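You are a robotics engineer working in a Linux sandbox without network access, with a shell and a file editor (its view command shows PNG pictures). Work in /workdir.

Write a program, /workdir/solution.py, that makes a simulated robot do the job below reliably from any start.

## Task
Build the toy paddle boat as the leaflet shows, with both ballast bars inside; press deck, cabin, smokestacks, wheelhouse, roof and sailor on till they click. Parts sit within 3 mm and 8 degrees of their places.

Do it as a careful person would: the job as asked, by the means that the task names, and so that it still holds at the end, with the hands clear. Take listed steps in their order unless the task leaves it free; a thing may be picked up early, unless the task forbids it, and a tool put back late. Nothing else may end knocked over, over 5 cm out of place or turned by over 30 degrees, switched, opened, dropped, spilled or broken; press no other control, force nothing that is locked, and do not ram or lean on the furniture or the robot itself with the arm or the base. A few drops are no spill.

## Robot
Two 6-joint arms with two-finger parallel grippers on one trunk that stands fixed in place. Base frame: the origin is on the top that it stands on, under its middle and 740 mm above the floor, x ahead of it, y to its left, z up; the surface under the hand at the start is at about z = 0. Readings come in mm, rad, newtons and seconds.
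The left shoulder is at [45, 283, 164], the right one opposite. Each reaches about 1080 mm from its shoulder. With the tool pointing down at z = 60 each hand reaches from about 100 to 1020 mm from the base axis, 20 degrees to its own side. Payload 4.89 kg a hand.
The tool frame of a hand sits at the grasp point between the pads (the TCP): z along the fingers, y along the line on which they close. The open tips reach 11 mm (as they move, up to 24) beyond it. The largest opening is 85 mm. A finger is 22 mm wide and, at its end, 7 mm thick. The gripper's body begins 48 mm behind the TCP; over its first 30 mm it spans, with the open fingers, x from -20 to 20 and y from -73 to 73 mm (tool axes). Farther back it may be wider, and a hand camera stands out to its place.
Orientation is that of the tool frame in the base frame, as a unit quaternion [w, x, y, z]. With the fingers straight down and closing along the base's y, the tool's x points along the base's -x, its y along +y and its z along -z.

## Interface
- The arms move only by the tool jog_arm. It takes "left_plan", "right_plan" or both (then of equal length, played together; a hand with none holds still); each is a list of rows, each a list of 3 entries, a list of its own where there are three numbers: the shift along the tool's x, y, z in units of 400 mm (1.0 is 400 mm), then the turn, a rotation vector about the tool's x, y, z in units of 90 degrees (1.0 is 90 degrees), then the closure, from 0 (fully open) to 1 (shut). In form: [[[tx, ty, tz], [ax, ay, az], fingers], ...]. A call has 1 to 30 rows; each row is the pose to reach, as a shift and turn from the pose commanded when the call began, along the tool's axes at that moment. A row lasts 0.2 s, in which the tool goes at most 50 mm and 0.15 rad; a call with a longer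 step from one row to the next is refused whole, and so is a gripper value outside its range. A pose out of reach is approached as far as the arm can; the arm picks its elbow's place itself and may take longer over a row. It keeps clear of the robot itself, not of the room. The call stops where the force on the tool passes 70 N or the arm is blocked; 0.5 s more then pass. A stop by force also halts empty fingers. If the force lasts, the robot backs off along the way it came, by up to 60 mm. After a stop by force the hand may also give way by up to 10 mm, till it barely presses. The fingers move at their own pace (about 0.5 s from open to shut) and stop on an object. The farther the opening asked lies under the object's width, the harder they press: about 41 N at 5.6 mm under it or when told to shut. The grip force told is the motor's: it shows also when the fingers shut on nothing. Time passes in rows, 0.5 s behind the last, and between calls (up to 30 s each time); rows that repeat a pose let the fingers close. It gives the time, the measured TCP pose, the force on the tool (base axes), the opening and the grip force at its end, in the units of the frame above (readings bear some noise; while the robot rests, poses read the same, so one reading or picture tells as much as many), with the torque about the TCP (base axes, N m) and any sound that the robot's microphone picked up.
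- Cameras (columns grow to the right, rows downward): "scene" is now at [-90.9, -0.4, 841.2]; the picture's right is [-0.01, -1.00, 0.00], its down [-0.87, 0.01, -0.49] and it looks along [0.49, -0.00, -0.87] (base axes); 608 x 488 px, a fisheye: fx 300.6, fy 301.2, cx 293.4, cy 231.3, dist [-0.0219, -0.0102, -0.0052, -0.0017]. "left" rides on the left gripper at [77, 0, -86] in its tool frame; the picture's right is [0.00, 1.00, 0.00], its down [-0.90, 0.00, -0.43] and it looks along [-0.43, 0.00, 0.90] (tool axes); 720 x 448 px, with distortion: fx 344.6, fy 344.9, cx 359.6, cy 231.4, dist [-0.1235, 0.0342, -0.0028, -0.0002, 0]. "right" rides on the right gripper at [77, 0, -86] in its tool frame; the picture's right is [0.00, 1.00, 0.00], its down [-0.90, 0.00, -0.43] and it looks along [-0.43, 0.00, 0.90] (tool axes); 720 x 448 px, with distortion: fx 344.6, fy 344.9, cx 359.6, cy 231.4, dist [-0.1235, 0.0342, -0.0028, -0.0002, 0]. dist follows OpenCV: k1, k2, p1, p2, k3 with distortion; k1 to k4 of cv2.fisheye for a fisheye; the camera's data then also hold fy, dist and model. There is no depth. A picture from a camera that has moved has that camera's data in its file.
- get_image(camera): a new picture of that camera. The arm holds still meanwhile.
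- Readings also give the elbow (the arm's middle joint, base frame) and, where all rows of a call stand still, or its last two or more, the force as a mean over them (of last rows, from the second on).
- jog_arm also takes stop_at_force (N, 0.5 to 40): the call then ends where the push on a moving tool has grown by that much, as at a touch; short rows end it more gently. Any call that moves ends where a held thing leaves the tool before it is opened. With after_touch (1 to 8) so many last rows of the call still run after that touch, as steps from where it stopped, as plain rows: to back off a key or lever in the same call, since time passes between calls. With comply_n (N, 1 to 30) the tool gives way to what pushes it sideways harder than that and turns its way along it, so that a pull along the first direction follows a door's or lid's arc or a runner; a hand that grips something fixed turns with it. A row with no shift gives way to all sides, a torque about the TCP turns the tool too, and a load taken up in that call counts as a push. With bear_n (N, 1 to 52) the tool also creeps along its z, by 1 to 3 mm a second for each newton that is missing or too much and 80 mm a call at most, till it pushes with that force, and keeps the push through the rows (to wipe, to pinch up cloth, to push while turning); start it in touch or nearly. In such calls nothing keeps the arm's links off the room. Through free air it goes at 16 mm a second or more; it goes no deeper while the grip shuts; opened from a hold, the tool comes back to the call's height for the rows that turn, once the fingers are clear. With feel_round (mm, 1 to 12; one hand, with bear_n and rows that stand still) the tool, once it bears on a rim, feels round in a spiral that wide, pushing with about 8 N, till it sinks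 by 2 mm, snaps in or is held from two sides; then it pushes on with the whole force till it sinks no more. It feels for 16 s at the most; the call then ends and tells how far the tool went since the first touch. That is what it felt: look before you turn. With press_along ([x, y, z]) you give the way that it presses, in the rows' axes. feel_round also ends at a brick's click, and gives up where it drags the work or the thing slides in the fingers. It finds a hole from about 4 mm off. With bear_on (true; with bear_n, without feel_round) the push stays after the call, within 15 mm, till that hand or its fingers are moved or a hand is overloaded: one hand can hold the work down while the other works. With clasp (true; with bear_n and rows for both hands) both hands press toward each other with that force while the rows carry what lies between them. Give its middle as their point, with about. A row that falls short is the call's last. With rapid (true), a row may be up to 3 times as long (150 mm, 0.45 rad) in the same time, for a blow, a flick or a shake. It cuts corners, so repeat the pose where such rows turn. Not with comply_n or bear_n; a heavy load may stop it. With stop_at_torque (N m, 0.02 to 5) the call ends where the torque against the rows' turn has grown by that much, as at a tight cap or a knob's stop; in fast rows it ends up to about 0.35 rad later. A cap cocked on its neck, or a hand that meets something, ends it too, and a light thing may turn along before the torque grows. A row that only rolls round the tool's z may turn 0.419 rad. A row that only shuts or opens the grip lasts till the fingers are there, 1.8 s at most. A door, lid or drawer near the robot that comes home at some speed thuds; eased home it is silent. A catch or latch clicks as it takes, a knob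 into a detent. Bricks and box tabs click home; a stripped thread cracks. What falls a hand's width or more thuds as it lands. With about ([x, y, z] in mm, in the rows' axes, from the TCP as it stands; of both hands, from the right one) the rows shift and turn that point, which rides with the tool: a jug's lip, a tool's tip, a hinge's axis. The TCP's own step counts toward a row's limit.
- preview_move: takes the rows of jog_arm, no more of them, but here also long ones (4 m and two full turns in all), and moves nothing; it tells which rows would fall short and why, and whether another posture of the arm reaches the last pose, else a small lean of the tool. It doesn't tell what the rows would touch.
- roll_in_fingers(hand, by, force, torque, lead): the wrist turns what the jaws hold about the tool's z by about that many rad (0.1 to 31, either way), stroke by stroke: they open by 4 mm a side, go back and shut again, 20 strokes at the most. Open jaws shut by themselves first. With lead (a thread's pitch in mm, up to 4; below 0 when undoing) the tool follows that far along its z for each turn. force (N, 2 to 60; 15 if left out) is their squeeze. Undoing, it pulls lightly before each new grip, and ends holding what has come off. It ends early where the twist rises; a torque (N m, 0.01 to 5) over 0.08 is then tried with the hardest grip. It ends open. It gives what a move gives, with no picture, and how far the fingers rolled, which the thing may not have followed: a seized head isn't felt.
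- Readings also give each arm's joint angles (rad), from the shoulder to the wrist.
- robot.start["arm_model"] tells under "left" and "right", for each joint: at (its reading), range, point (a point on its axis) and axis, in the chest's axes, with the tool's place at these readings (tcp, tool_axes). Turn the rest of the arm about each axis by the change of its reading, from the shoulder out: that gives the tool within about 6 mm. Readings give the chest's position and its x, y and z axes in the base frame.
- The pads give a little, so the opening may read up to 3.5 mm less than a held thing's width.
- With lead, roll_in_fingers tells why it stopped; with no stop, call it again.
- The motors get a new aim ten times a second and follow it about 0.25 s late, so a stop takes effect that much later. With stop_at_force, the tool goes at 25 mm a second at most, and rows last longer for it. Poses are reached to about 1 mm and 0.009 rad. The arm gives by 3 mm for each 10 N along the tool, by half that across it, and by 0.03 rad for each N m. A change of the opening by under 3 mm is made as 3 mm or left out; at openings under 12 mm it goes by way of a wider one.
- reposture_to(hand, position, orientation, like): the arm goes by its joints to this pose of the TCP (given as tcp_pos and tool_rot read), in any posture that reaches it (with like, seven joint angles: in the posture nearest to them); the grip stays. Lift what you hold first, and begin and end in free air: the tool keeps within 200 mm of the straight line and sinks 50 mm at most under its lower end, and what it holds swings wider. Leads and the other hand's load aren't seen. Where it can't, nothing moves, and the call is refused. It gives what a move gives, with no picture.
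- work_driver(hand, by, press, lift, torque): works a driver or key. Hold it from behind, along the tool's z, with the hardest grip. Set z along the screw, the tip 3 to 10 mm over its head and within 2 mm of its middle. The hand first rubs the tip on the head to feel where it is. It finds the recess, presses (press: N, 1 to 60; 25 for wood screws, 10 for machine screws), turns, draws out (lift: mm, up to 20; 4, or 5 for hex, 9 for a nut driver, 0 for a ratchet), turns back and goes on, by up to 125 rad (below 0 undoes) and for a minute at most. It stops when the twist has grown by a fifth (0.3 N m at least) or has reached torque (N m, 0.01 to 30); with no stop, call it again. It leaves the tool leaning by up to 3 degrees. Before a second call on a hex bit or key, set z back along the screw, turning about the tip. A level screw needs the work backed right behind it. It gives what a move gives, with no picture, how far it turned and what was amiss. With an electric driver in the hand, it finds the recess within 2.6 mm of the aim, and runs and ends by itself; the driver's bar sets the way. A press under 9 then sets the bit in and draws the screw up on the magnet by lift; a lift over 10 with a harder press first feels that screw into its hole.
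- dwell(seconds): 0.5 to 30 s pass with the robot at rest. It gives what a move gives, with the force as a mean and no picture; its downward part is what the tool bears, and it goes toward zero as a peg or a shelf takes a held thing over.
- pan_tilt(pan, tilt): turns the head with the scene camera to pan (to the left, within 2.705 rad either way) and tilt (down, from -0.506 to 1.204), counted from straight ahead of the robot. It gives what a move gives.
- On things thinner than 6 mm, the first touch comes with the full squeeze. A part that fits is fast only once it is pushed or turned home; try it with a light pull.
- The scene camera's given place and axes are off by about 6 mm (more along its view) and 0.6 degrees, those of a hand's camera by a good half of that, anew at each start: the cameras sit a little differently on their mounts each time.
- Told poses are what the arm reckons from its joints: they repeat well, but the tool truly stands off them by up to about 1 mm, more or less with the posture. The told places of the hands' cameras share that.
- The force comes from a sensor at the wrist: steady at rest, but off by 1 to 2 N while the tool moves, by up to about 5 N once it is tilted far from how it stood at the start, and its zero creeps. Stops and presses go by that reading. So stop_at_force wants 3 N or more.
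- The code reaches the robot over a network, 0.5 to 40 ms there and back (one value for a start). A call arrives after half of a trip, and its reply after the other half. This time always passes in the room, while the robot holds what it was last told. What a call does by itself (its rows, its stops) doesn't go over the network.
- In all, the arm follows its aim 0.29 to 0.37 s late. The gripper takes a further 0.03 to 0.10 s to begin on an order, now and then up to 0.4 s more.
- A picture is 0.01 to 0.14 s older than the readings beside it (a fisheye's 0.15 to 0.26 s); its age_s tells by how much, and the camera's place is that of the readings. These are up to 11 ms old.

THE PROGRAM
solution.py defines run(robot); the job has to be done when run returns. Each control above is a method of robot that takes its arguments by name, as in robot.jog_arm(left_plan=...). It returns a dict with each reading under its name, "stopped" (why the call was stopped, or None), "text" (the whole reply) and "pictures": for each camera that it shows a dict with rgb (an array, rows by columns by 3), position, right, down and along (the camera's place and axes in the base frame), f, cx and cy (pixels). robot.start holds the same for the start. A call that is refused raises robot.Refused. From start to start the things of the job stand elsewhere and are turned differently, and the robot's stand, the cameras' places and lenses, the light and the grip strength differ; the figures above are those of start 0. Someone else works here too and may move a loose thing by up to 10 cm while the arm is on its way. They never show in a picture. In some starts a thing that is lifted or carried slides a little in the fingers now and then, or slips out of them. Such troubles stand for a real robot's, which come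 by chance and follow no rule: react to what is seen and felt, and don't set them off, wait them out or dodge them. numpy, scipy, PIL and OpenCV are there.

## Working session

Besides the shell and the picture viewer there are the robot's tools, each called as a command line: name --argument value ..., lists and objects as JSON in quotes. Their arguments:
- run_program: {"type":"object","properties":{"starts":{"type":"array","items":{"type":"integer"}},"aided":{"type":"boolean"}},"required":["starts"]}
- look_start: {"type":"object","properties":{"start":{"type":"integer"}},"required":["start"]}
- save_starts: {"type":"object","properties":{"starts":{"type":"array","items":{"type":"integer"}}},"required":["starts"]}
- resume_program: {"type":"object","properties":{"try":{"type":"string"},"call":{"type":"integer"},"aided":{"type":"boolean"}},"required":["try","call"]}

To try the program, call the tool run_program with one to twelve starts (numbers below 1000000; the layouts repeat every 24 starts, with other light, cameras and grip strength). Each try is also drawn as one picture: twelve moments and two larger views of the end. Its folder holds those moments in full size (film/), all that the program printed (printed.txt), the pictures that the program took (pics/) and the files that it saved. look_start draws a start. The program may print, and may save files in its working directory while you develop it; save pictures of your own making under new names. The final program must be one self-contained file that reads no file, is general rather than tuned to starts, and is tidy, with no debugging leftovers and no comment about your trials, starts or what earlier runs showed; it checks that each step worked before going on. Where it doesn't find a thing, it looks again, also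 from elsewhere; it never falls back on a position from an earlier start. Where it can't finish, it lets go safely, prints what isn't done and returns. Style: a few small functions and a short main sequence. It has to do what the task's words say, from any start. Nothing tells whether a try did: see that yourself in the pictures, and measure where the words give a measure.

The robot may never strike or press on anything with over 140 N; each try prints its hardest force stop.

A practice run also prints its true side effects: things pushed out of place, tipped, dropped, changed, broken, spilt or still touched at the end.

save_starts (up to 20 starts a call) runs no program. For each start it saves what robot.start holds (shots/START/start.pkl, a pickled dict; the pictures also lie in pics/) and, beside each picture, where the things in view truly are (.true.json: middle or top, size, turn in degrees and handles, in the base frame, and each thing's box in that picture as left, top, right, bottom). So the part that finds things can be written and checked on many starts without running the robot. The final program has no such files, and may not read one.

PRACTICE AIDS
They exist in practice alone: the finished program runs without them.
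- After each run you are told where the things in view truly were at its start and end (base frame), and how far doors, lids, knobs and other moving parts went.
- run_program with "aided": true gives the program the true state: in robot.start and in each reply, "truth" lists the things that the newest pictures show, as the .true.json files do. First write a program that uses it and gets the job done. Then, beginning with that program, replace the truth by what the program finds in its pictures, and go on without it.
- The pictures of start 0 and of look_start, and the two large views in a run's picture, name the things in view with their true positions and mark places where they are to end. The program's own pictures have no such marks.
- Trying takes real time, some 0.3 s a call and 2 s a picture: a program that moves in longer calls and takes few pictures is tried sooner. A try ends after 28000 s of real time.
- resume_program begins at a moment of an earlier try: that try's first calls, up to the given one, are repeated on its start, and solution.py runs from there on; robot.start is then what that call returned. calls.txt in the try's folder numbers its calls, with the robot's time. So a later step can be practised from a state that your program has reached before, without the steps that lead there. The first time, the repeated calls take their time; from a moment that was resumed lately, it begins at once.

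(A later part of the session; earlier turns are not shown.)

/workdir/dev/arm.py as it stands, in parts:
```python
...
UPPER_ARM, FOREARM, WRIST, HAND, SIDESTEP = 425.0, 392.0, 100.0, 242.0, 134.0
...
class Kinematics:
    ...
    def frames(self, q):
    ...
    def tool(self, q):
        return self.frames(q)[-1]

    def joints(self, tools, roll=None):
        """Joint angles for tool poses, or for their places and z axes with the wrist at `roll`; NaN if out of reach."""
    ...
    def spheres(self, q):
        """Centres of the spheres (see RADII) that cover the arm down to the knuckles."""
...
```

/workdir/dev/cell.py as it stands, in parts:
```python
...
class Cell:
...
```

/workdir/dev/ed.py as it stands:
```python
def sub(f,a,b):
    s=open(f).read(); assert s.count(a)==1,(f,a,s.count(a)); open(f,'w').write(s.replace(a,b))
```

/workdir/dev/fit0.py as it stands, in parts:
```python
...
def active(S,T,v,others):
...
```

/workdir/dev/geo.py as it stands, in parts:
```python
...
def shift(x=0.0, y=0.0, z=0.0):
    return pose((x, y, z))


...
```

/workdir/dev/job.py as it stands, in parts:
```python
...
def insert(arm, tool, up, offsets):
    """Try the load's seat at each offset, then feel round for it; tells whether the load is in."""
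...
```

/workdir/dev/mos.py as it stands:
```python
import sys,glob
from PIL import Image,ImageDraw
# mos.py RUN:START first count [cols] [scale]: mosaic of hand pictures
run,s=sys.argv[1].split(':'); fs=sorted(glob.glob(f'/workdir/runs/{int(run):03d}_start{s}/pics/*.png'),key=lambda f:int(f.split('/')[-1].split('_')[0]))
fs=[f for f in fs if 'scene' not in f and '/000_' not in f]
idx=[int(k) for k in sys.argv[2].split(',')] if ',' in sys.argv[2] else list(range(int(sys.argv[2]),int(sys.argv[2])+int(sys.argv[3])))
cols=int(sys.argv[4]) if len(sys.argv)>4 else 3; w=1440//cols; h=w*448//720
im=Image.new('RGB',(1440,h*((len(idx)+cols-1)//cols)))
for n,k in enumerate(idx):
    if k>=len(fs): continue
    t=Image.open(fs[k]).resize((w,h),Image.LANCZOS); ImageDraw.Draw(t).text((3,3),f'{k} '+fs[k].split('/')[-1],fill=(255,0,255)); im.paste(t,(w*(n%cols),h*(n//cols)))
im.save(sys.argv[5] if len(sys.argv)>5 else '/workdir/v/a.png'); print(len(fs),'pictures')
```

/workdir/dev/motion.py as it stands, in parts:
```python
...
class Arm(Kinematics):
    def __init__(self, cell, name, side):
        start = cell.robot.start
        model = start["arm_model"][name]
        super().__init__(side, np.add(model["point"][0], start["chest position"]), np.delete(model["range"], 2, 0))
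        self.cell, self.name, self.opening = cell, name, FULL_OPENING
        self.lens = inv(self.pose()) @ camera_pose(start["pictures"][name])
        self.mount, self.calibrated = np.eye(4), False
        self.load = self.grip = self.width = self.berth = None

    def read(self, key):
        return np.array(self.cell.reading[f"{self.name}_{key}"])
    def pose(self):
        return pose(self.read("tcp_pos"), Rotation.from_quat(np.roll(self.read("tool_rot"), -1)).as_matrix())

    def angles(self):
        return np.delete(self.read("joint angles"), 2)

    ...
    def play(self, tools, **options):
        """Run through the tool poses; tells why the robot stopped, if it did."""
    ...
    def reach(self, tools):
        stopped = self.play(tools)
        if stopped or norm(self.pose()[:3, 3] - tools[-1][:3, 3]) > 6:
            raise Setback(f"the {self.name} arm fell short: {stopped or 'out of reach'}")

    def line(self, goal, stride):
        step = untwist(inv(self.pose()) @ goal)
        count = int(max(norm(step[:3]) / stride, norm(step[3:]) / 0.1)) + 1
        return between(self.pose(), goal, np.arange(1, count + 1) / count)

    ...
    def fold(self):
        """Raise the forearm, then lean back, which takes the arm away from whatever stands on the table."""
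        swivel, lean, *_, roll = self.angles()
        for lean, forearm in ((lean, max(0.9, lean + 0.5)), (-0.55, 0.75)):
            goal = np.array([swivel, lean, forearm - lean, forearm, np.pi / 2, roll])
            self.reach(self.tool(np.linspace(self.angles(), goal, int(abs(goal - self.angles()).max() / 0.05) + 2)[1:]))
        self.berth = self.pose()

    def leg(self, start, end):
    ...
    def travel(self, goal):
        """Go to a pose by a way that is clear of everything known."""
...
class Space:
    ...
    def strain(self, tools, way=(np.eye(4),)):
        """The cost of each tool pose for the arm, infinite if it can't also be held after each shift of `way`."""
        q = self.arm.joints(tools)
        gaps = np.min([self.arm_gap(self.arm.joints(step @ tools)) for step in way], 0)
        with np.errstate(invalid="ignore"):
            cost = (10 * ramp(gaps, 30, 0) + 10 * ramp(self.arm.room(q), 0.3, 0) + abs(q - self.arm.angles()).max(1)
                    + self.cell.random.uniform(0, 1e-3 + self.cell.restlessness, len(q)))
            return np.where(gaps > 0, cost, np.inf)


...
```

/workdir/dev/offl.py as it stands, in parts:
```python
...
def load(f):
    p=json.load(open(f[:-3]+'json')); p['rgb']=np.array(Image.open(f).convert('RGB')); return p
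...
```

```bash
cd /workdir; cat runs/040_start146/calls.txt; cat dev/arm.py
```

```text
1 2.5 s jog_arm
2 3.3 s jog_arm
3 4.1 s jog_arm
4 4.9 s jog_arm
from geo import *

# ---------------------------------------------------------------- the arms

UPPER_ARM, FOREARM, WRIST, HAND, SIDESTEP = 425.0, 392.0, 100.0, 242.0, 134.0
FULL_OPENING = 85.0
DOWN = pose(rotation=np.diag([-1.0, 1.0, -1.0]))


def tip_depth(opening):
    """How far the finger tips reach beyond the TCP."""
    return np.sqrt(57.0 ** 2 - (opening / 2 - 5) ** 2) - 32.4


def gripper_boxes(opening, closed_to=None):
    """Boxes (low corner, high corner) round the hand, swept between two openings."""
    inner = opening if closed_to is None else closed_to
    near, far, tip, back = inner / 2, opening / 2, tip_depth(inner), tip_depth(opening)
    finger = np.array([[(-11, near, back - 38), (11, far + 7, tip)],
                       [(-8, near, back - 42), (8, far + 13, tip - 6)],
                       [(-15, near, back - 62), (15, far + 34, tip - 41)],
                       [(-20, near / 2 + 6, -70), (20, far + 14, tip - 56)],
                       [(-15, 40, -98), (15, 66 + opening / 9, tip - 58 - (85 - opening) / 4)]])
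    mirrored = finger.copy()
    mirrored[:, :, 1] = -finger[:, ::-1, 1]
    body = [[(-20, -42, -100), (20, 42, -47)], [(-39, -39, -200), (39, 39, -97)],
            [(-57, -23, -124), (-29, 23, -79)], [(38, -23, -128), (103, 23, -79)]]
    return np.concatenate([finger, mirrored, body])


def box_distance(points, boxes):
    points = np.ascontiguousarray(points.T[:, None], np.float32)
    low, high = np.float32(boxes.transpose(1, 2, 0)[..., None])
    return np.sqrt((np.maximum(np.maximum(low - points, points - high), 0) ** 2).sum(0).min(0))


def beads(start, end, count):
    return [start + (end - start) * f for f in np.linspace(0, 1, count)]


def sphere_gap(centres, radii, others, other_radii):
    a, b = np.float32(centres), np.float32(others).swapaxes(-1, -2)
    apart = np.sqrt(abs((a * a).sum(-1, keepdims=True) - 2 * a @ b + (b * b).sum(-2, keepdims=True)))
    return ((apart - np.float32(other_radii)).min(-1) - radii).min(-1)


class Kinematics:
    """One six-joint arm in its elbow-up posture. All methods take rows of joint angles or poses."""

    RADII = np.repeat([63.0, 61, 54, 57, 41, 42, 42, 40, 30, 26, 22], [3, 4, 11, 4, 11, 5, 4, 5, 2, 4, 2])
    ROOT, MIDDLE, TOOL = slice(0, 18), slice(18, 33), slice(38, None)

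    def __init__(self, side, base, limits):
        self.side, self.base, self.limits = side, np.array(base, float), np.array(limits)

    def frames(self, q):
        q = np.atleast_2d(q).T[:, :, None]
        forward = np.cos(q[0]) * X - self.side * np.sin(q[0]) * Y
        inward = -self.side * np.cross(Z, forward)
        elbow = self.base + UPPER_ARM * (np.sin(q[1]) * forward + np.cos(q[1]) * Z)
        wrist = elbow + FOREARM * (np.sin(q[1] + q[2]) * forward + np.cos(q[1] + q[2]) * Z)
        link = np.cos(q[1] + q[2] - q[3]) * forward - np.sin(q[1] + q[2] - q[3]) * Z
        z = np.cos(q[4]) * inward + self.side * np.sin(q[4]) * np.cross(link, inward)
        x = -np.cos(q[5]) * link + self.side * np.sin(q[5]) * np.cross(z, link)
        tool = np.tile(np.eye(4), (len(z), 1, 1))
        tool[:, :3] = np.stack([x, np.cross(z, x), z, wrist + SIDESTEP * inward + WRIST * link + HAND * z], 2)
        return inward, elbow, wrist, link, tool

    def tool(self, q):
        return self.frames(q)[-1]

    def joints(self, tools, roll=None):
        """Joint angles for tool poses, or for their places and z axes with the wrist at `roll`; NaN if out of reach."""
        tools = np.reshape(tools, (-1, 4, 4))
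        x, z = tools[:, :3, 0], tools[:, :3, 2]
        centre = tools[:, :3, 3] - HAND * z - self.base
        with np.errstate(invalid="ignore"):
            bearing = np.arctan2(centre[:, 1], centre[:, 0]) + self.side * np.arcsin(SIDESTEP / norm(centre[:, :2]))
            forward = np.cos(bearing)[:, None] * X + np.sin(bearing)[:, None] * Y
            across = np.cross(Z, forward)
            link = unit(np.cross(z, across))
            out, up = ((centre - WRIST * link) * forward).sum(1), (centre - WRIST * link)[:, 2]
            elbow = np.arccos((out ** 2 + up ** 2 - UPPER_ARM ** 2 - FOREARM ** 2) / (2 * UPPER_ARM * FOREARM))
            lean = np.arctan2(out, up) - np.arctan2(FOREARM * np.sin(elbow), UPPER_ARM + FOREARM * np.cos(elbow))
            pitch = lean + elbow + np.arctan2(link[:, 2], (link * forward).sum(1))
            swing = np.arccos(np.clip(-self.side * (z * across).sum(1), -1, 1))
            if roll is None:
                roll = np.arctan2(self.side * (x * np.cross(z, link)).sum(1), -(x * link).sum(1))
            q = np.c_[-self.side * bearing, lean, elbow, pitch, swing, roll + 0 * swing]
            q[~(self.room(q) > 0)] = np.nan
        return q

    def room(self, q):
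        """Distance (rad) to the nearest joint limit or straightened joint."""
        spare = np.minimum(q - self.limits[:, 0], self.limits[:, 1] - q).min(-1) - 0.03
        return np.minimum(spare, np.minimum(q[..., 2] - 0.2, 1.2 - abs(q[..., 4] - np.pi / 2)))

    def spheres(self, q):
        """Centres of the spheres (see RADII) that cover the arm down to the knuckles."""
        inward, elbow, wrist, link, tool = self.frames(q)
        base, (x, y, z, tcp) = self.base + 0 * elbow, tool[:, :3].transpose(2, 0, 1)
        centre = tcp - HAND * z
        chain = (beads(base - 100 * Z, base + 20 * Z, 3) + beads(base + 38 * inward, base + 158 * inward, 4)
                 + beads(base + 138 * inward, elbow + 138 * inward, 11) + beads(elbow + 20 * inward, elbow + 150 * inward, 4)
                 + beads(elbow + 7 * inward, wrist + 7 * inward, 11) + beads(wrist - 13 * inward, wrist + 127 * inward, 5)
                 + beads(centre - 120 * link, centre, 4) + beads(centre - 22 * z, tcp - 100 * z, 5)
                 + [tcp - 100 * z + 82 * x, tcp - 100 * z - 40 * x]
                 + [tcp - d * z + s * y for d in (75, 45) for s in (-50, 50)] + beads(tcp - 60 * z, tcp - 25 * z, 2))
        return np.stack(chain, 1)

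    def self_gap(self, spheres):
        return np.minimum(*(sphere_gap(spheres[:, a], self.RADII[a], spheres[:, b], self.RADII[b])
                            for a, b in ((self.ROOT, slice(33, None)), (self.MIDDLE, self.TOOL))))


def leaflet_gap(leaflet, points):
    """Distance to the leaning sheet, the props behind it and its base plate."""
    x, y, z = np.moveaxis(apply(inv(leaflet), points), -1, 0)
    ahead, up = -0.863 * (y + 96) + 0.505 * z, 0.505 * (y + 96) + 0.863 * z
    sheet = [abs(x) - 210, abs(ahead) - 2, up - 306]
    props = [abs(x) - 150, ahead, 0.97 * (y - 97) + 0.24 * z]
    plate = [abs(x) - 210, abs(y) - 97, z - 3]
    return np.min([norm(np.maximum(np.stack(faces, -1), 0)) for faces in (sheet, props, plate)], 0)


POLE = np.array([15 * Z, 65 * Z, *beads(108 * Z + 55 * X, 108 * Z - 90 * X, 6), *beads(130 * Z, 850 * Z - 110 * X, 19)])
POLE_RADII = np.repeat([58.0, 45, 40, 80], [1, 1, 24, 1])
STAND = Shape(lathe("black", (52, 0), (52, 105)), prism("black", rectangle(105, 42, x=-20), 90, 125),
              loft("black", (circle(25, corners=8), 125), (circle(25, x=-60, corners=8), 520)),
              *[lathe("black", (80, 0), (65, 100), (65, 230), x=45, y=y) for y in (283, -283)])
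```

save_starts --starts '[146,122,98]'

```text
shots/146: start.pkl, pics/000_scene.true.json, pics/000_right.true.json, pics/000_left.true.json
shots/122: start.pkl, pics/000_scene.true.json, pics/000_right.true.json, pics/000_left.true.json
shots/98: start.pkl, pics/000_scene.true.json, pics/000_right.true.json, pics/000_left.true.json
```

View /workdir/runs/040_start146/film.png

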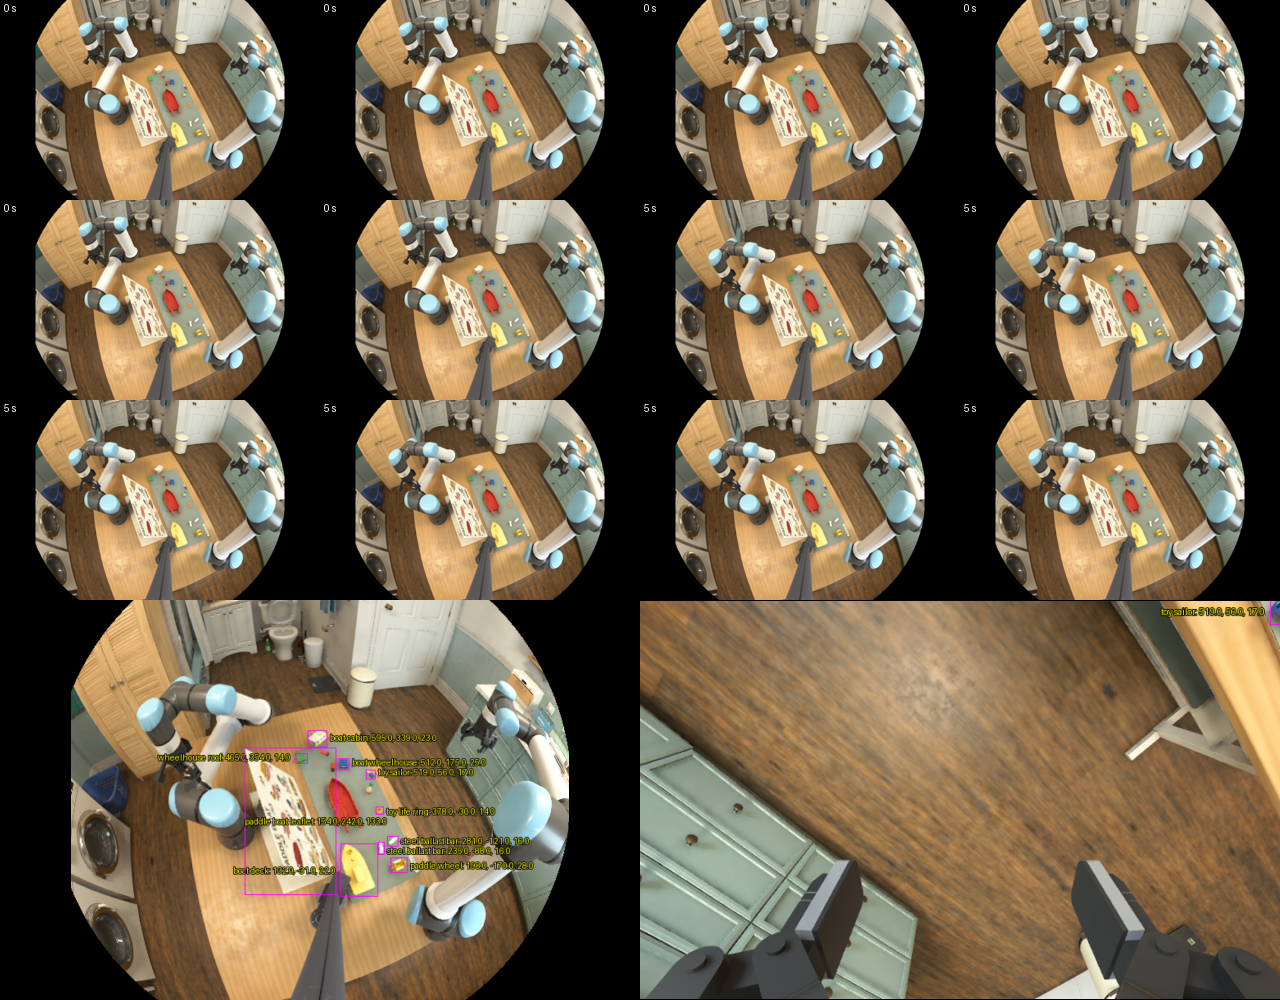

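save_starts --starts '[1010,1034,1058,1082,1106,1130,1013,1037,1061,1085,1017,1041,1065,1089,1020,1044,1068,1030,1054,1078]'

```text
shots/1010: start.pkl, pics/000_scene.true.json, pics/000_right.true.json, pics/000_left.true.json
shots/1034: start.pkl, pics/000_scene.true.json, pics/000_right.true.json, pics/000_left.true.json
shots/1058: start.pkl, pics/000_scene.true.json, pics/000_right.true.json, pics/000_left.true.json
shots/1082: start.pkl, pics/000_scene.true.json, pics/000_right.true.json, pics/000_left.true.json
shots/1106: start.pkl, pics/000_scene.true.json, pics/000_right.true.json, pics/000_left.true.json
shots/1130: start.pkl, pics/000_scene.true.json, pics/000_right.true.json, pics/000_left.true.json
shots/1013: start.pkl, pics/000_scene.true.json, pics/000_right.true.json, pics/000_left.true.json
shots/1037: start.pkl, pics/000_scene.true.json, pics/000_right.true.json, pics/000_left.true.json
shots/1061: start.pkl, pics/000_scene.true.json, pics/000_right.true.json, pics/000_left.true.json
shots/1085: start.pkl, pics/000_scene.true.json, pics/000_right.true.json, pics/000_left.true.json
shots/1017: start.pkl, pics/000_scene.true.json, pics/000_right.true.json, pics/000_left.true.json
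shots/1041: start.pkl, pics/000_scene.true.json, pics/000_right.true.json, pics/000_left.true.json
shots/1065: start.pkl, pics/000_scene.true.json, pics/000_right.true.json, pics/000_left.true.json
shots/1089: start.pkl, pics/000_scene.true.json, pics/000_right.true.json, pics/000_left.true.json
shots/1020: start.pkl, pics/000_scene.true.json, pics/000_right.true.json, pics/000_left.true.json
shots/1044: start.pkl, pics/000_scene.true.json, pics/000_right.true.json, pics/000_left.true.json
shots/1068: start.pkl, pics/000_scene.true.json, pics/000_right.true.json, pics/000_left.true.json
shots/1030: start.pkl, pics/000_scene.true.json, pics/000_right.true.json, pics/000_left.true.json
shots/1054: start.pkl, pics/000_scene.true.json, pics/000_right.true.json, pics/000_left.true.json
shots/1078: start.pkl, pics/000_scene.true.json, pics/000_right.true.json, pics/000_left.true.json
```

save_starts --starts '[1154,1178,1202,1226,1250,1274,1012,1015,1016,1021,1024,1028,1029,1036,1039,1040,1045,1048,1052,1053]'

```text
shots/1154: start.pkl, pics/000_scene.true.json, pics/000_right.true.json, pics/000_left.true.json
shots/1178: start.pkl, pics/000_scene.true.json, pics/000_right.true.json, pics/000_left.true.json
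shots/1202: start.pkl, pics/000_scene.true.json, pics/000_right.true.json, pics/000_left.true.json
shots/1226: start.pkl, pics/000_scene.true.json, pics/000_right.true.json, pics/000_left.true.json
shots/1250: start.pkl, pics/000_scene.true.json, pics/000_right.true.json, pics/000_left.true.json
shots/1274: start.pkl, pics/000_scene.true.json, pics/000_right.true.json, pics/000_left.true.json
shots/1012: start.pkl, pics/000_scene.true.json, pics/000_right.true.json, pics/000_left.true.json
shots/1015: start.pkl, pics/000_scene.true.json, pics/000_right.true.json, pics/000_left.true.json
shots/1016: start.pkl, pics/000_scene.true.json, pics/000_right.true.json, pics/000_left.true.json
shots/1021: start.pkl, pics/000_scene.true.json, pics/000_right.true.json, pics/000_left.true.json
shots/1024: start.pkl, pics/000_scene.true.json, pics/000_right.true.json, pics/000_left.true.json
shots/1028: start.pkl, pics/000_scene.true.json, pics/000_right.true.json, pics/000_left.true.json
shots/1029: start.pkl, pics/000_scene.true.json, pics/000_right.true.json, pics/000_left.true.json
shots/1036: start.pkl, pics/000_scene.true.json, pics/000_right.true.json, pics/000_left.true.json
shots/1039: start.pkl, pics/000_scene.true.json, pics/000_right.true.json, pics/000_left.true.json
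shots/1040: start.pkl, pics/000_scene.true.json, pics/000_right.true.json, pics/000_left.true.json
shots/1045: start.pkl, pics/000_scene.true.json, pics/000_right.true.json, pics/000_left.true.json
shots/1048: start.pkl, pics/000_scene.true.json, pics/000_right.true.json, pics/000_left.true.json
shots/1052: start.pkl, pics/000_scene.true.json, pics/000_right.true.json, pics/000_left.true.json
shots/1053: start.pkl, pics/000_scene.true.json, pics/000_right.true.json, pics/000_left.true.json
```

```bash
cd /workdir; cat > dev/t_post.py <<'E'
import pickle,glob,numpy as np,sys
for f in sorted(glob.glob('/workdir/shots/*/start.pkl'),key=lambda f:(int(f.split('/')[-2])%24,int(f.split('/')[-2]))):
    s=pickle.load(open(f,'rb')); n=int(f.split('/')[-2]); l,r=np.array(s['left_joint angles']),np.array(s['right_joint angles'])
    odd=[abs(q[5]-1.571)>0.05 or q[3]<0 or abs(q[0])>1 or abs(q[1])>1 for q in (l,r)]
    if any(odd) or n%24==2: print(n%24,n,l,np.round(s['left_tcp_pos']),r if odd[1] else '', 'ODD'*any(odd))
print(len(glob.glob('/workdir/shots/*/start.pkl')))
s=pickle.load(open('/workdir/shots/146/start.pkl','rb')); print(s['arm_model']['left']); print(s['left_elbow'],s['left_tool_rot'])
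E
python dev/t_post.py
```

```text
2 2 [ 0.213 -0.48   0.     2.227  1.747  1.571  0.215] [315. 228. 231.]  
2 98 [ 0.257 -0.436  0.     2.082  1.644  1.569  0.258] [326. 211. 278.]  
2 122 [ 0.143 -0.579  0.     2.168  1.588  1.571  0.143] [297. 250. 271.]  
2 146 [ 2.96  -1.477  0.     1.826  0.347  1.574  2.96 ] [223. 585. 330.]  ODD
2 1010 [ 0.131 -0.593  0.     2.173  1.578  1.569  0.131] [294. 254. 271.]  
2 1034 [ 0.129 -0.597  0.     2.197  1.602  1.571  0.129] [294. 254. 262.]  
2 1058 [ 0.216 -0.485  0.     2.154  1.667  1.569  0.218] [316. 226. 260.]  
2 1082 [ 0.195 -0.513  0.     2.173  1.66   1.571  0.197] [310. 234. 258.]  
2 1106 [ 0.229 -0.459  0.     2.217  1.758  1.571  0.229] [318. 222. 230.]  
2 1130 [ 0.267 -0.429  0.     2.065  1.635  1.571  0.267] [328. 208. 283.]  
2 1154 [ 0.15  -0.562  0.     2.265  1.702  1.571  0.15 ] [299. 248. 230.]  
2 1178 [ 0.154 -0.559  0.     2.264  1.703  1.571  0.154] [299. 248. 230.]  
2 1202 [ 0.18  -0.534  0.     2.192  1.66   1.567  0.178] [306. 239. 254.]  
2 1226 [ 0.12  -0.604  0.     2.203  1.595  1.569  0.124] [292. 256. 261.]  
2 1250 [ 0.105 -0.621  0.     2.288  1.665  1.571  0.105] [287. 261. 230.]  
2 1274 [ 0.216 -0.475  0.     2.225  1.749  1.571  0.216] [316. 226. 230.]  
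69
{'at': [2.9606, -1.4769, 0.00017, 1.82561, 0.34784, 1.57499, 2.96025], 'range': [[-2.96706, 2.96706], [-1.65806, 1.95477], [0.0, 0.0], [0.03491, 2.86234], [-1.15192, 4.76475], [-2.96706, 2.96706], [-3.05433, 3.05433]], 'point': [[60.0, 420.0, 0.0], [35.1, 555.7, 0.0], [35.1, 555.7, 0.0], [475.0, 503.1, 39.8], [343.2, 479.0, 408.3], [320.3, 603.9, 408.3], [222.1, 585.5, 308.2]], 'axis': [[0.0, 0.0, -1.0], [0.1801, -0.9837, 0.0], [0.0, 0.0, 0.0], [0.1801, -0.9837, 0.0], [-0.1801, 0.9837, 0.0], [-0.9837, -0.1801, -0.0009], [-0.0017, 0.0039, 1.0]], 'slides': [False, False, False, False, False, False, False], 'tcp': [222.4, 584.9, 166.1], 'tool_axes': [[-1.0, 0.0002, -0.0017], [0.0002, 1.0, -0.0039], [0.0017, -0.0039, -1.0]]}
[474.9, 502.9, 204.1] [0.001, 0.0, 1.0, -0.002]
```

```bash
cd /workdir; cat > dev/t_post2.py <<'E'
import pickle,glob,numpy as np,sys,collections
D=collections.defaultdict(list)
for f in glob.glob('/workdir/shots/*/start.pkl'):
    s=pickle.load(open(f,'rb')); n=int(f.split('/')[-2]); D[n%24].append(np.r_[s['left_tcp_pos'],s['right_tcp_pos']])
for k in sorted(D):
    a=np.array(D[k]); print(k,len(a),a.min(0).round().astype(int),a.max(0).round().astype(int))
E
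python dev/t_post2.py
```

```text
0 1 [ 636  224  271  611 -387  272] [ 636  224  271  611 -387  272]
1 1 [ 518  216  265  599 -244  268] [ 518  216  265  599 -244  268]
2 16 [ 223  208  230  653 -283  270] [ 328  585  330  654 -282  272]
3 1 [ 546  131  257  663 -268  272] [ 546  131  257  663 -268  272]
4 3 [ 525  194  267  532 -232  267] [ 527  200  341  602 -168  322]
5 5 [ 330  163  229  653 -282  272] [ 353  202  361  654 -282  272]
6 1 [ 538  158  310  645 -345  285] [ 538  158  310  645 -345  285]
7 4 [ 517  165  253  484 -323  281] [ 577  264  327  623 -259  339]
8 3 [ 474  277  262  522 -221  263] [ 488  300  336  652 -152  290]
9 5 [ 310  204  230  653 -282  272] [ 330  234  275  653 -282  272]
10 1 [ 651  257  266  565 -242  294] [ 651  257  266  565 -242  294]
11 1 [ 622  216  322  514 -225  328] [ 622  216  322  514 -225  328]
12 4 [ 342  138  230  653 -282  272] [ 363  184  321  653 -282  272]
13 3 [ 505  190  334  653 -282  271] [ 527  244  353  654 -282  272]
14 1 [ 569  206  301  482 -287  333] [ 569  206  301  482 -287  333]
15 1 [ 542  142  329  643 -397  261] [ 542  142  329  643 -397  261]
16 3 [ 488  269  254  653 -282  272] [ 646  279  320  653 -282  272]
17 1 [ 617  258  272  510 -234  338] [ 617  258  272  510 -234  338]
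18 1 [ 629  212  313  466 -313  296] [ 629  212  313  466 -313  296]
19 1 [ 532  180  304  509 -236  284] [ 532  180  304  509 -236  284]
20 3 [ 513  175  253  505 -280  292] [ 533  227  339  640 -173  349]
21 3 [ 424  175  283  653 -282  272] [ 442  213  359  653 -281  272]
22 5 [ 500  374  292  374 -104  281] [607 491 358 556 -69 355]
23 1 [ 542  144  327  502 -250  301] [ 542  144  327  502 -250  301]
```

save_starts --starts '[2402,2426,2450,2474,2498,2522,2546,2570,2594,2618,2642,2666,2690,2714,2738,2762,2786,2810,2834,2858]'

```text
shots/2402: start.pkl, pics/000_scene.true.json, pics/000_right.true.json, pics/000_left.true.json
shots/2426: start.pkl, pics/000_scene.true.json, pics/000_right.true.json, pics/000_left.true.json
shots/2450: start.pkl, pics/000_scene.true.json, pics/000_right.true.json, pics/000_left.true.json
shots/2474: start.pkl, pics/000_scene.true.json, pics/000_right.true.json, pics/000_left.true.json
shots/2498: start.pkl, pics/000_scene.true.json, pics/000_right.true.json, pics/000_left.true.json
shots/2522: start.pkl, pics/000_scene.true.json, pics/000_right.true.json, pics/000_left.true.json
shots/2546: start.pkl, pics/000_scene.true.json, pics/000_right.true.json, pics/000_left.true.json
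shots/2570: start.pkl, pics/000_scene.true.json, pics/000_right.true.json, pics/000_left.true.json
shots/2594: start.pkl, pics/000_scene.true.json, pics/000_right.true.json, pics/000_left.true.json
shots/2618: start.pkl, pics/000_scene.true.json, pics/000_right.true.json, pics/000_left.true.json
shots/2642: start.pkl, pics/000_scene.true.json, pics/000_right.true.json, pics/000_left.true.json
shots/2666: start.pkl, pics/000_scene.true.json, pics/000_right.true.json, pics/000_left.true.json
shots/2690: start.pkl, pics/000_scene.true.json, pics/000_right.true.json, pics/000_left.true.json
shots/2714: start.pkl, pics/000_scene.true.json, pics/000_right.true.json, pics/000_left.true.json
shots/2738: start.pkl, pics/000_scene.true.json, pics/000_right.true.json, pics/000_left.true.json
shots/2762: start.pkl, pics/000_scene.true.json, pics/000_right.true.json, pics/000_left.true.json
shots/2786: start.pkl, pics/000_scene.true.json, pics/000_right.true.json, pics/000_left.true.json
shots/2810: start.pkl, pics/000_scene.true.json, pics/000_right.true.json, pics/000_left.true.json
shots/2834: start.pkl, pics/000_scene.true.json, pics/000_right.true.json, pics/000_left.true.json
shots/2858: start.pkl, pics/000_scene.true.json, pics/000_right.true.json, pics/000_left.true.json
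```

save_starts --starts '[2409,2433,2457,2481,2505,2529,2553,2577,2405,2429,2453,2477,2412,2436,2460,2484,2422,2446,2470,2494]'

```text
shots/2409: start.pkl, pics/000_scene.true.json, pics/000_right.true.json, pics/000_left.true.json
shots/2433: start.pkl, pics/000_scene.true.json, pics/000_right.true.json, pics/000_left.true.json
shots/2457: start.pkl, pics/000_scene.true.json, pics/000_right.true.json, pics/000_left.true.json
shots/2481: start.pkl, pics/000_scene.true.json, pics/000_right.true.json, pics/000_left.true.json
shots/2505: start.pkl, pics/000_scene.true.json, pics/000_right.true.json, pics/000_left.true.json
shots/2529: start.pkl, pics/000_scene.true.json, pics/000_right.true.json, pics/000_left.true.json
shots/2553: start.pkl, pics/000_scene.true.json, pics/000_right.true.json, pics/000_left.true.json
shots/2577: start.pkl, pics/000_scene.true.json, pics/000_right.true.json, pics/000_left.true.json
shots/2405: start.pkl, pics/000_scene.true.json, pics/000_right.true.json, pics/000_left.true.json
shots/2429: start.pkl, pics/000_scene.true.json, pics/000_right.true.json, pics/000_left.true.json
shots/2453: start.pkl, pics/000_scene.true.json, pics/000_right.true.json, pics/000_left.true.json
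shots/2477: start.pkl, pics/000_scene.true.json, pics/000_right.true.json, pics/000_left.true.json
shots/2412: start.pkl, pics/000_scene.true.json, pics/000_right.true.json, pics/000_left.true.json
shots/2436: start.pkl, pics/000_scene.true.json, pics/000_right.true.json, pics/000_left.true.json
shots/2460: start.pkl, pics/000_scene.true.json, pics/000_right.true.json, pics/000_left.true.json
shots/2484: start.pkl, pics/000_scene.true.json, pics/000_right.true.json, pics/000_left.true.json
shots/2422: start.pkl, pics/000_scene.true.json, pics/000_right.true.json, pics/000_left.true.json
shots/2446: start.pkl, pics/000_scene.true.json, pics/000_right.true.json, pics/000_left.true.json
shots/2470: start.pkl, pics/000_scene.true.json, pics/000_right.true.json, pics/000_left.true.json
shots/2494: start.pkl, pics/000_scene.true.json, pics/000_right.true.json, pics/000_left.true.json
```

```bash
cd /workdir; python dev/t_post.py | grep -E "ODD|^[0-9]+$"; python dev/t_post2.py | grep -E "^(2|5|9|12|22) "
```

```text
2 146 [ 2.96  -1.477  0.     1.826  0.347  1.574  2.96 ] [223. 585. 330.]  ODD
2 2474 [ 2.527 -1.461  0.     1.855  0.393  1.573  2.527] [124. 628. 330.]  ODD
2 2762 [ 2.26  -1.604  0.     1.613  0.01   1.571  2.26 ] [161. 753. 300.]  ODD
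109
2 36 [ 124  202  230  653 -283  270] [ 332  753  360  654 -281  272]
5 9 [ 319  163  229  653 -283  272] [ 353  222  361  654 -282  272]
9 13 [ 310  198  230  653 -282  272] [ 374  234  280  654 -282  272]
12 8 [ 338  138  230  653 -282  271] [ 363  191  321  654 -282  272]
22 9 [ 500  341  264  374 -104  281] [628 525 358 558 -55 355]
```

```bash
cd /workdir/dev; grep -n "berth" *.py | grep -v "^t_"; python - <<'E'
from ed import sub
sub('motion.py','''        self.load = self.grip = self.width = self.berth = None
''','''        self.load = self.grip = self.width = self.berth = None
        self.steerable = not abs(self.joints(self.pose(), margin=-1)[0, :5] - self.angles()[:5]).max() > 1
''') if 0 else None
E
python - <<'E'
import sys,pickle,glob; sys.path.insert(0,'/workdir/dev')
from job import *
out=[]
for f in glob.glob('/workdir/shots/*/start.pkl'):
    class R: start=pickle.load(open(f,'rb'))
    c=Cell(R)
    for a in c.arms:
        q=a.angles(); _,_,w,link,_=a.frames(q); fw=np.array([np.cos(q[0]),-a.side*np.sin(q[0]),0])
        out.append((abs(a.joints(a.pose())[0]-q).max(),round(float((w[0]+WRIST*link[0]-a.base)@fw)),f.split('/')[-2],a.name))
print([o for o in out if not o[0]<0.02]); print(max(o[0] for o in out if o[0]<0.02), sorted(o[1] for o in out)[:8])
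E
cd ..; ls runs/040_start147/pics | wc -l; python dev/mos.py 40:153 16 12 3 v/b.png
```

```text
cell.py:45:            self.active.travel(self.active.berth)
job.py:301:        if arm.berth is None:
job.py:330:        cell.active.travel(cell.active.berth)
motion.py:23:        self.load = self.grip = self.width = self.berth = None
motion.py:108:        self.berth = self.pose()
motion.py:180:        resting = other.spheres(other.joints(other.berth))[0]
[(np.float64(4.465094425853781), -172, '2474', 'left'), (np.float64(4.373165202148234), -189, '146', 'left'), (np.float64(3.9332508264148265), -321, '2762', 'left')]
0.0033035938717387303 [-321, -189, -172, 242, 243, 248, 250, 250]
284
114 pictures
```

```bash
cd /workdir/dev; python - <<'E'
from ed import sub
sub('motion.py','''        self.load = self.grip = self.width = self.berth = None
''','''        self.load = self.grip = self.width = self.berth = None
        self.steerable = abs(self.joints(self.pose())[0] - self.angles()).max() < 0.5
''')
sub('motion.py','''        """Raise the forearm, then lean back, which takes the arm away from whatever stands on the table."""
        swivel, lean, *_, roll = self.angles()
        for lean, forearm in ((lean, max(0.9, lean + 0.5)), (-0.55, 0.75)):
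            goal = np.array([swivel, lean, forearm - lean, forearm, np.pi / 2, roll])
            self.reach(self.tool(np.linspace(self.angles(), goal, int(abs(goal - self.angles()).max() / 0.05) + 2)[1:]))
        self.berth = self.pose()
''','''        """Take the arm away from whatever stands on the table: raise the forearm, then lean back.

        An arm that stands in another posture than that of `Kinematics` is only raised, and stays idle.
        """
        swivel, lean, *_, roll = self.angles()
        if self.steerable:
            for lean, forearm in ((lean, max(0.9, lean + 0.5)), (-0.55, 0.75)):
                goal = np.array([swivel, lean, forearm - lean, forearm, np.pi / 2, roll])
                self.reach(self.tool(np.linspace(self.angles(), goal, int(abs(goal - self.angles()).max() / 0.05) + 2)[1:]))
        else:
            self.play(self.line(shift(z=250) @ self.pose(), 20))
        self.berth = self.angles()

    def park(self):
        self.travel(self.tool(self.berth)[0])
''')
sub('motion.py','other.spheres(other.joints(other.berth))[0]','other.spheres(other.berth)[0]')
sub('motion.py','return np.where(gaps > 0, cost, np.inf)','return np.where((gaps > 0) & self.arm.steerable, cost, np.inf)')
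sub('cell.py','self.active.travel(self.active.berth)','self.active.park()')
sub('job.py','cell.active.travel(cell.active.berth)','cell.active.park()')
E
grep -n "def cheapest" -A14 geo.py; cd ..; python dev/mos.py 40:147 100 18 3 v/a.png;  python dev/mos.py 40:153 24 15 3 v/b.png
```

```text
65:def cheapest(bounds, rate):
66-    """The least of the (cost, option) pairs rate(k), whose costs are at least bounds[k]."""
67-    best = np.inf, None
68-    for k in np.argsort(bounds):
69-        if bounds[k] >= best[0]:
70-            break
71-        best = min(best, rate(k), key=first)
72-    return best
73-
74-
75-def circle(radius, x=0.0, y=0.0, corners=24):
76-    a = np.arange(corners) * 2 * np.pi / corners
77-    return np.c_[x + radius * np.cos(a), y + radius * np.sin(a)]
78-
79-
138 pictures
114 pictures
```

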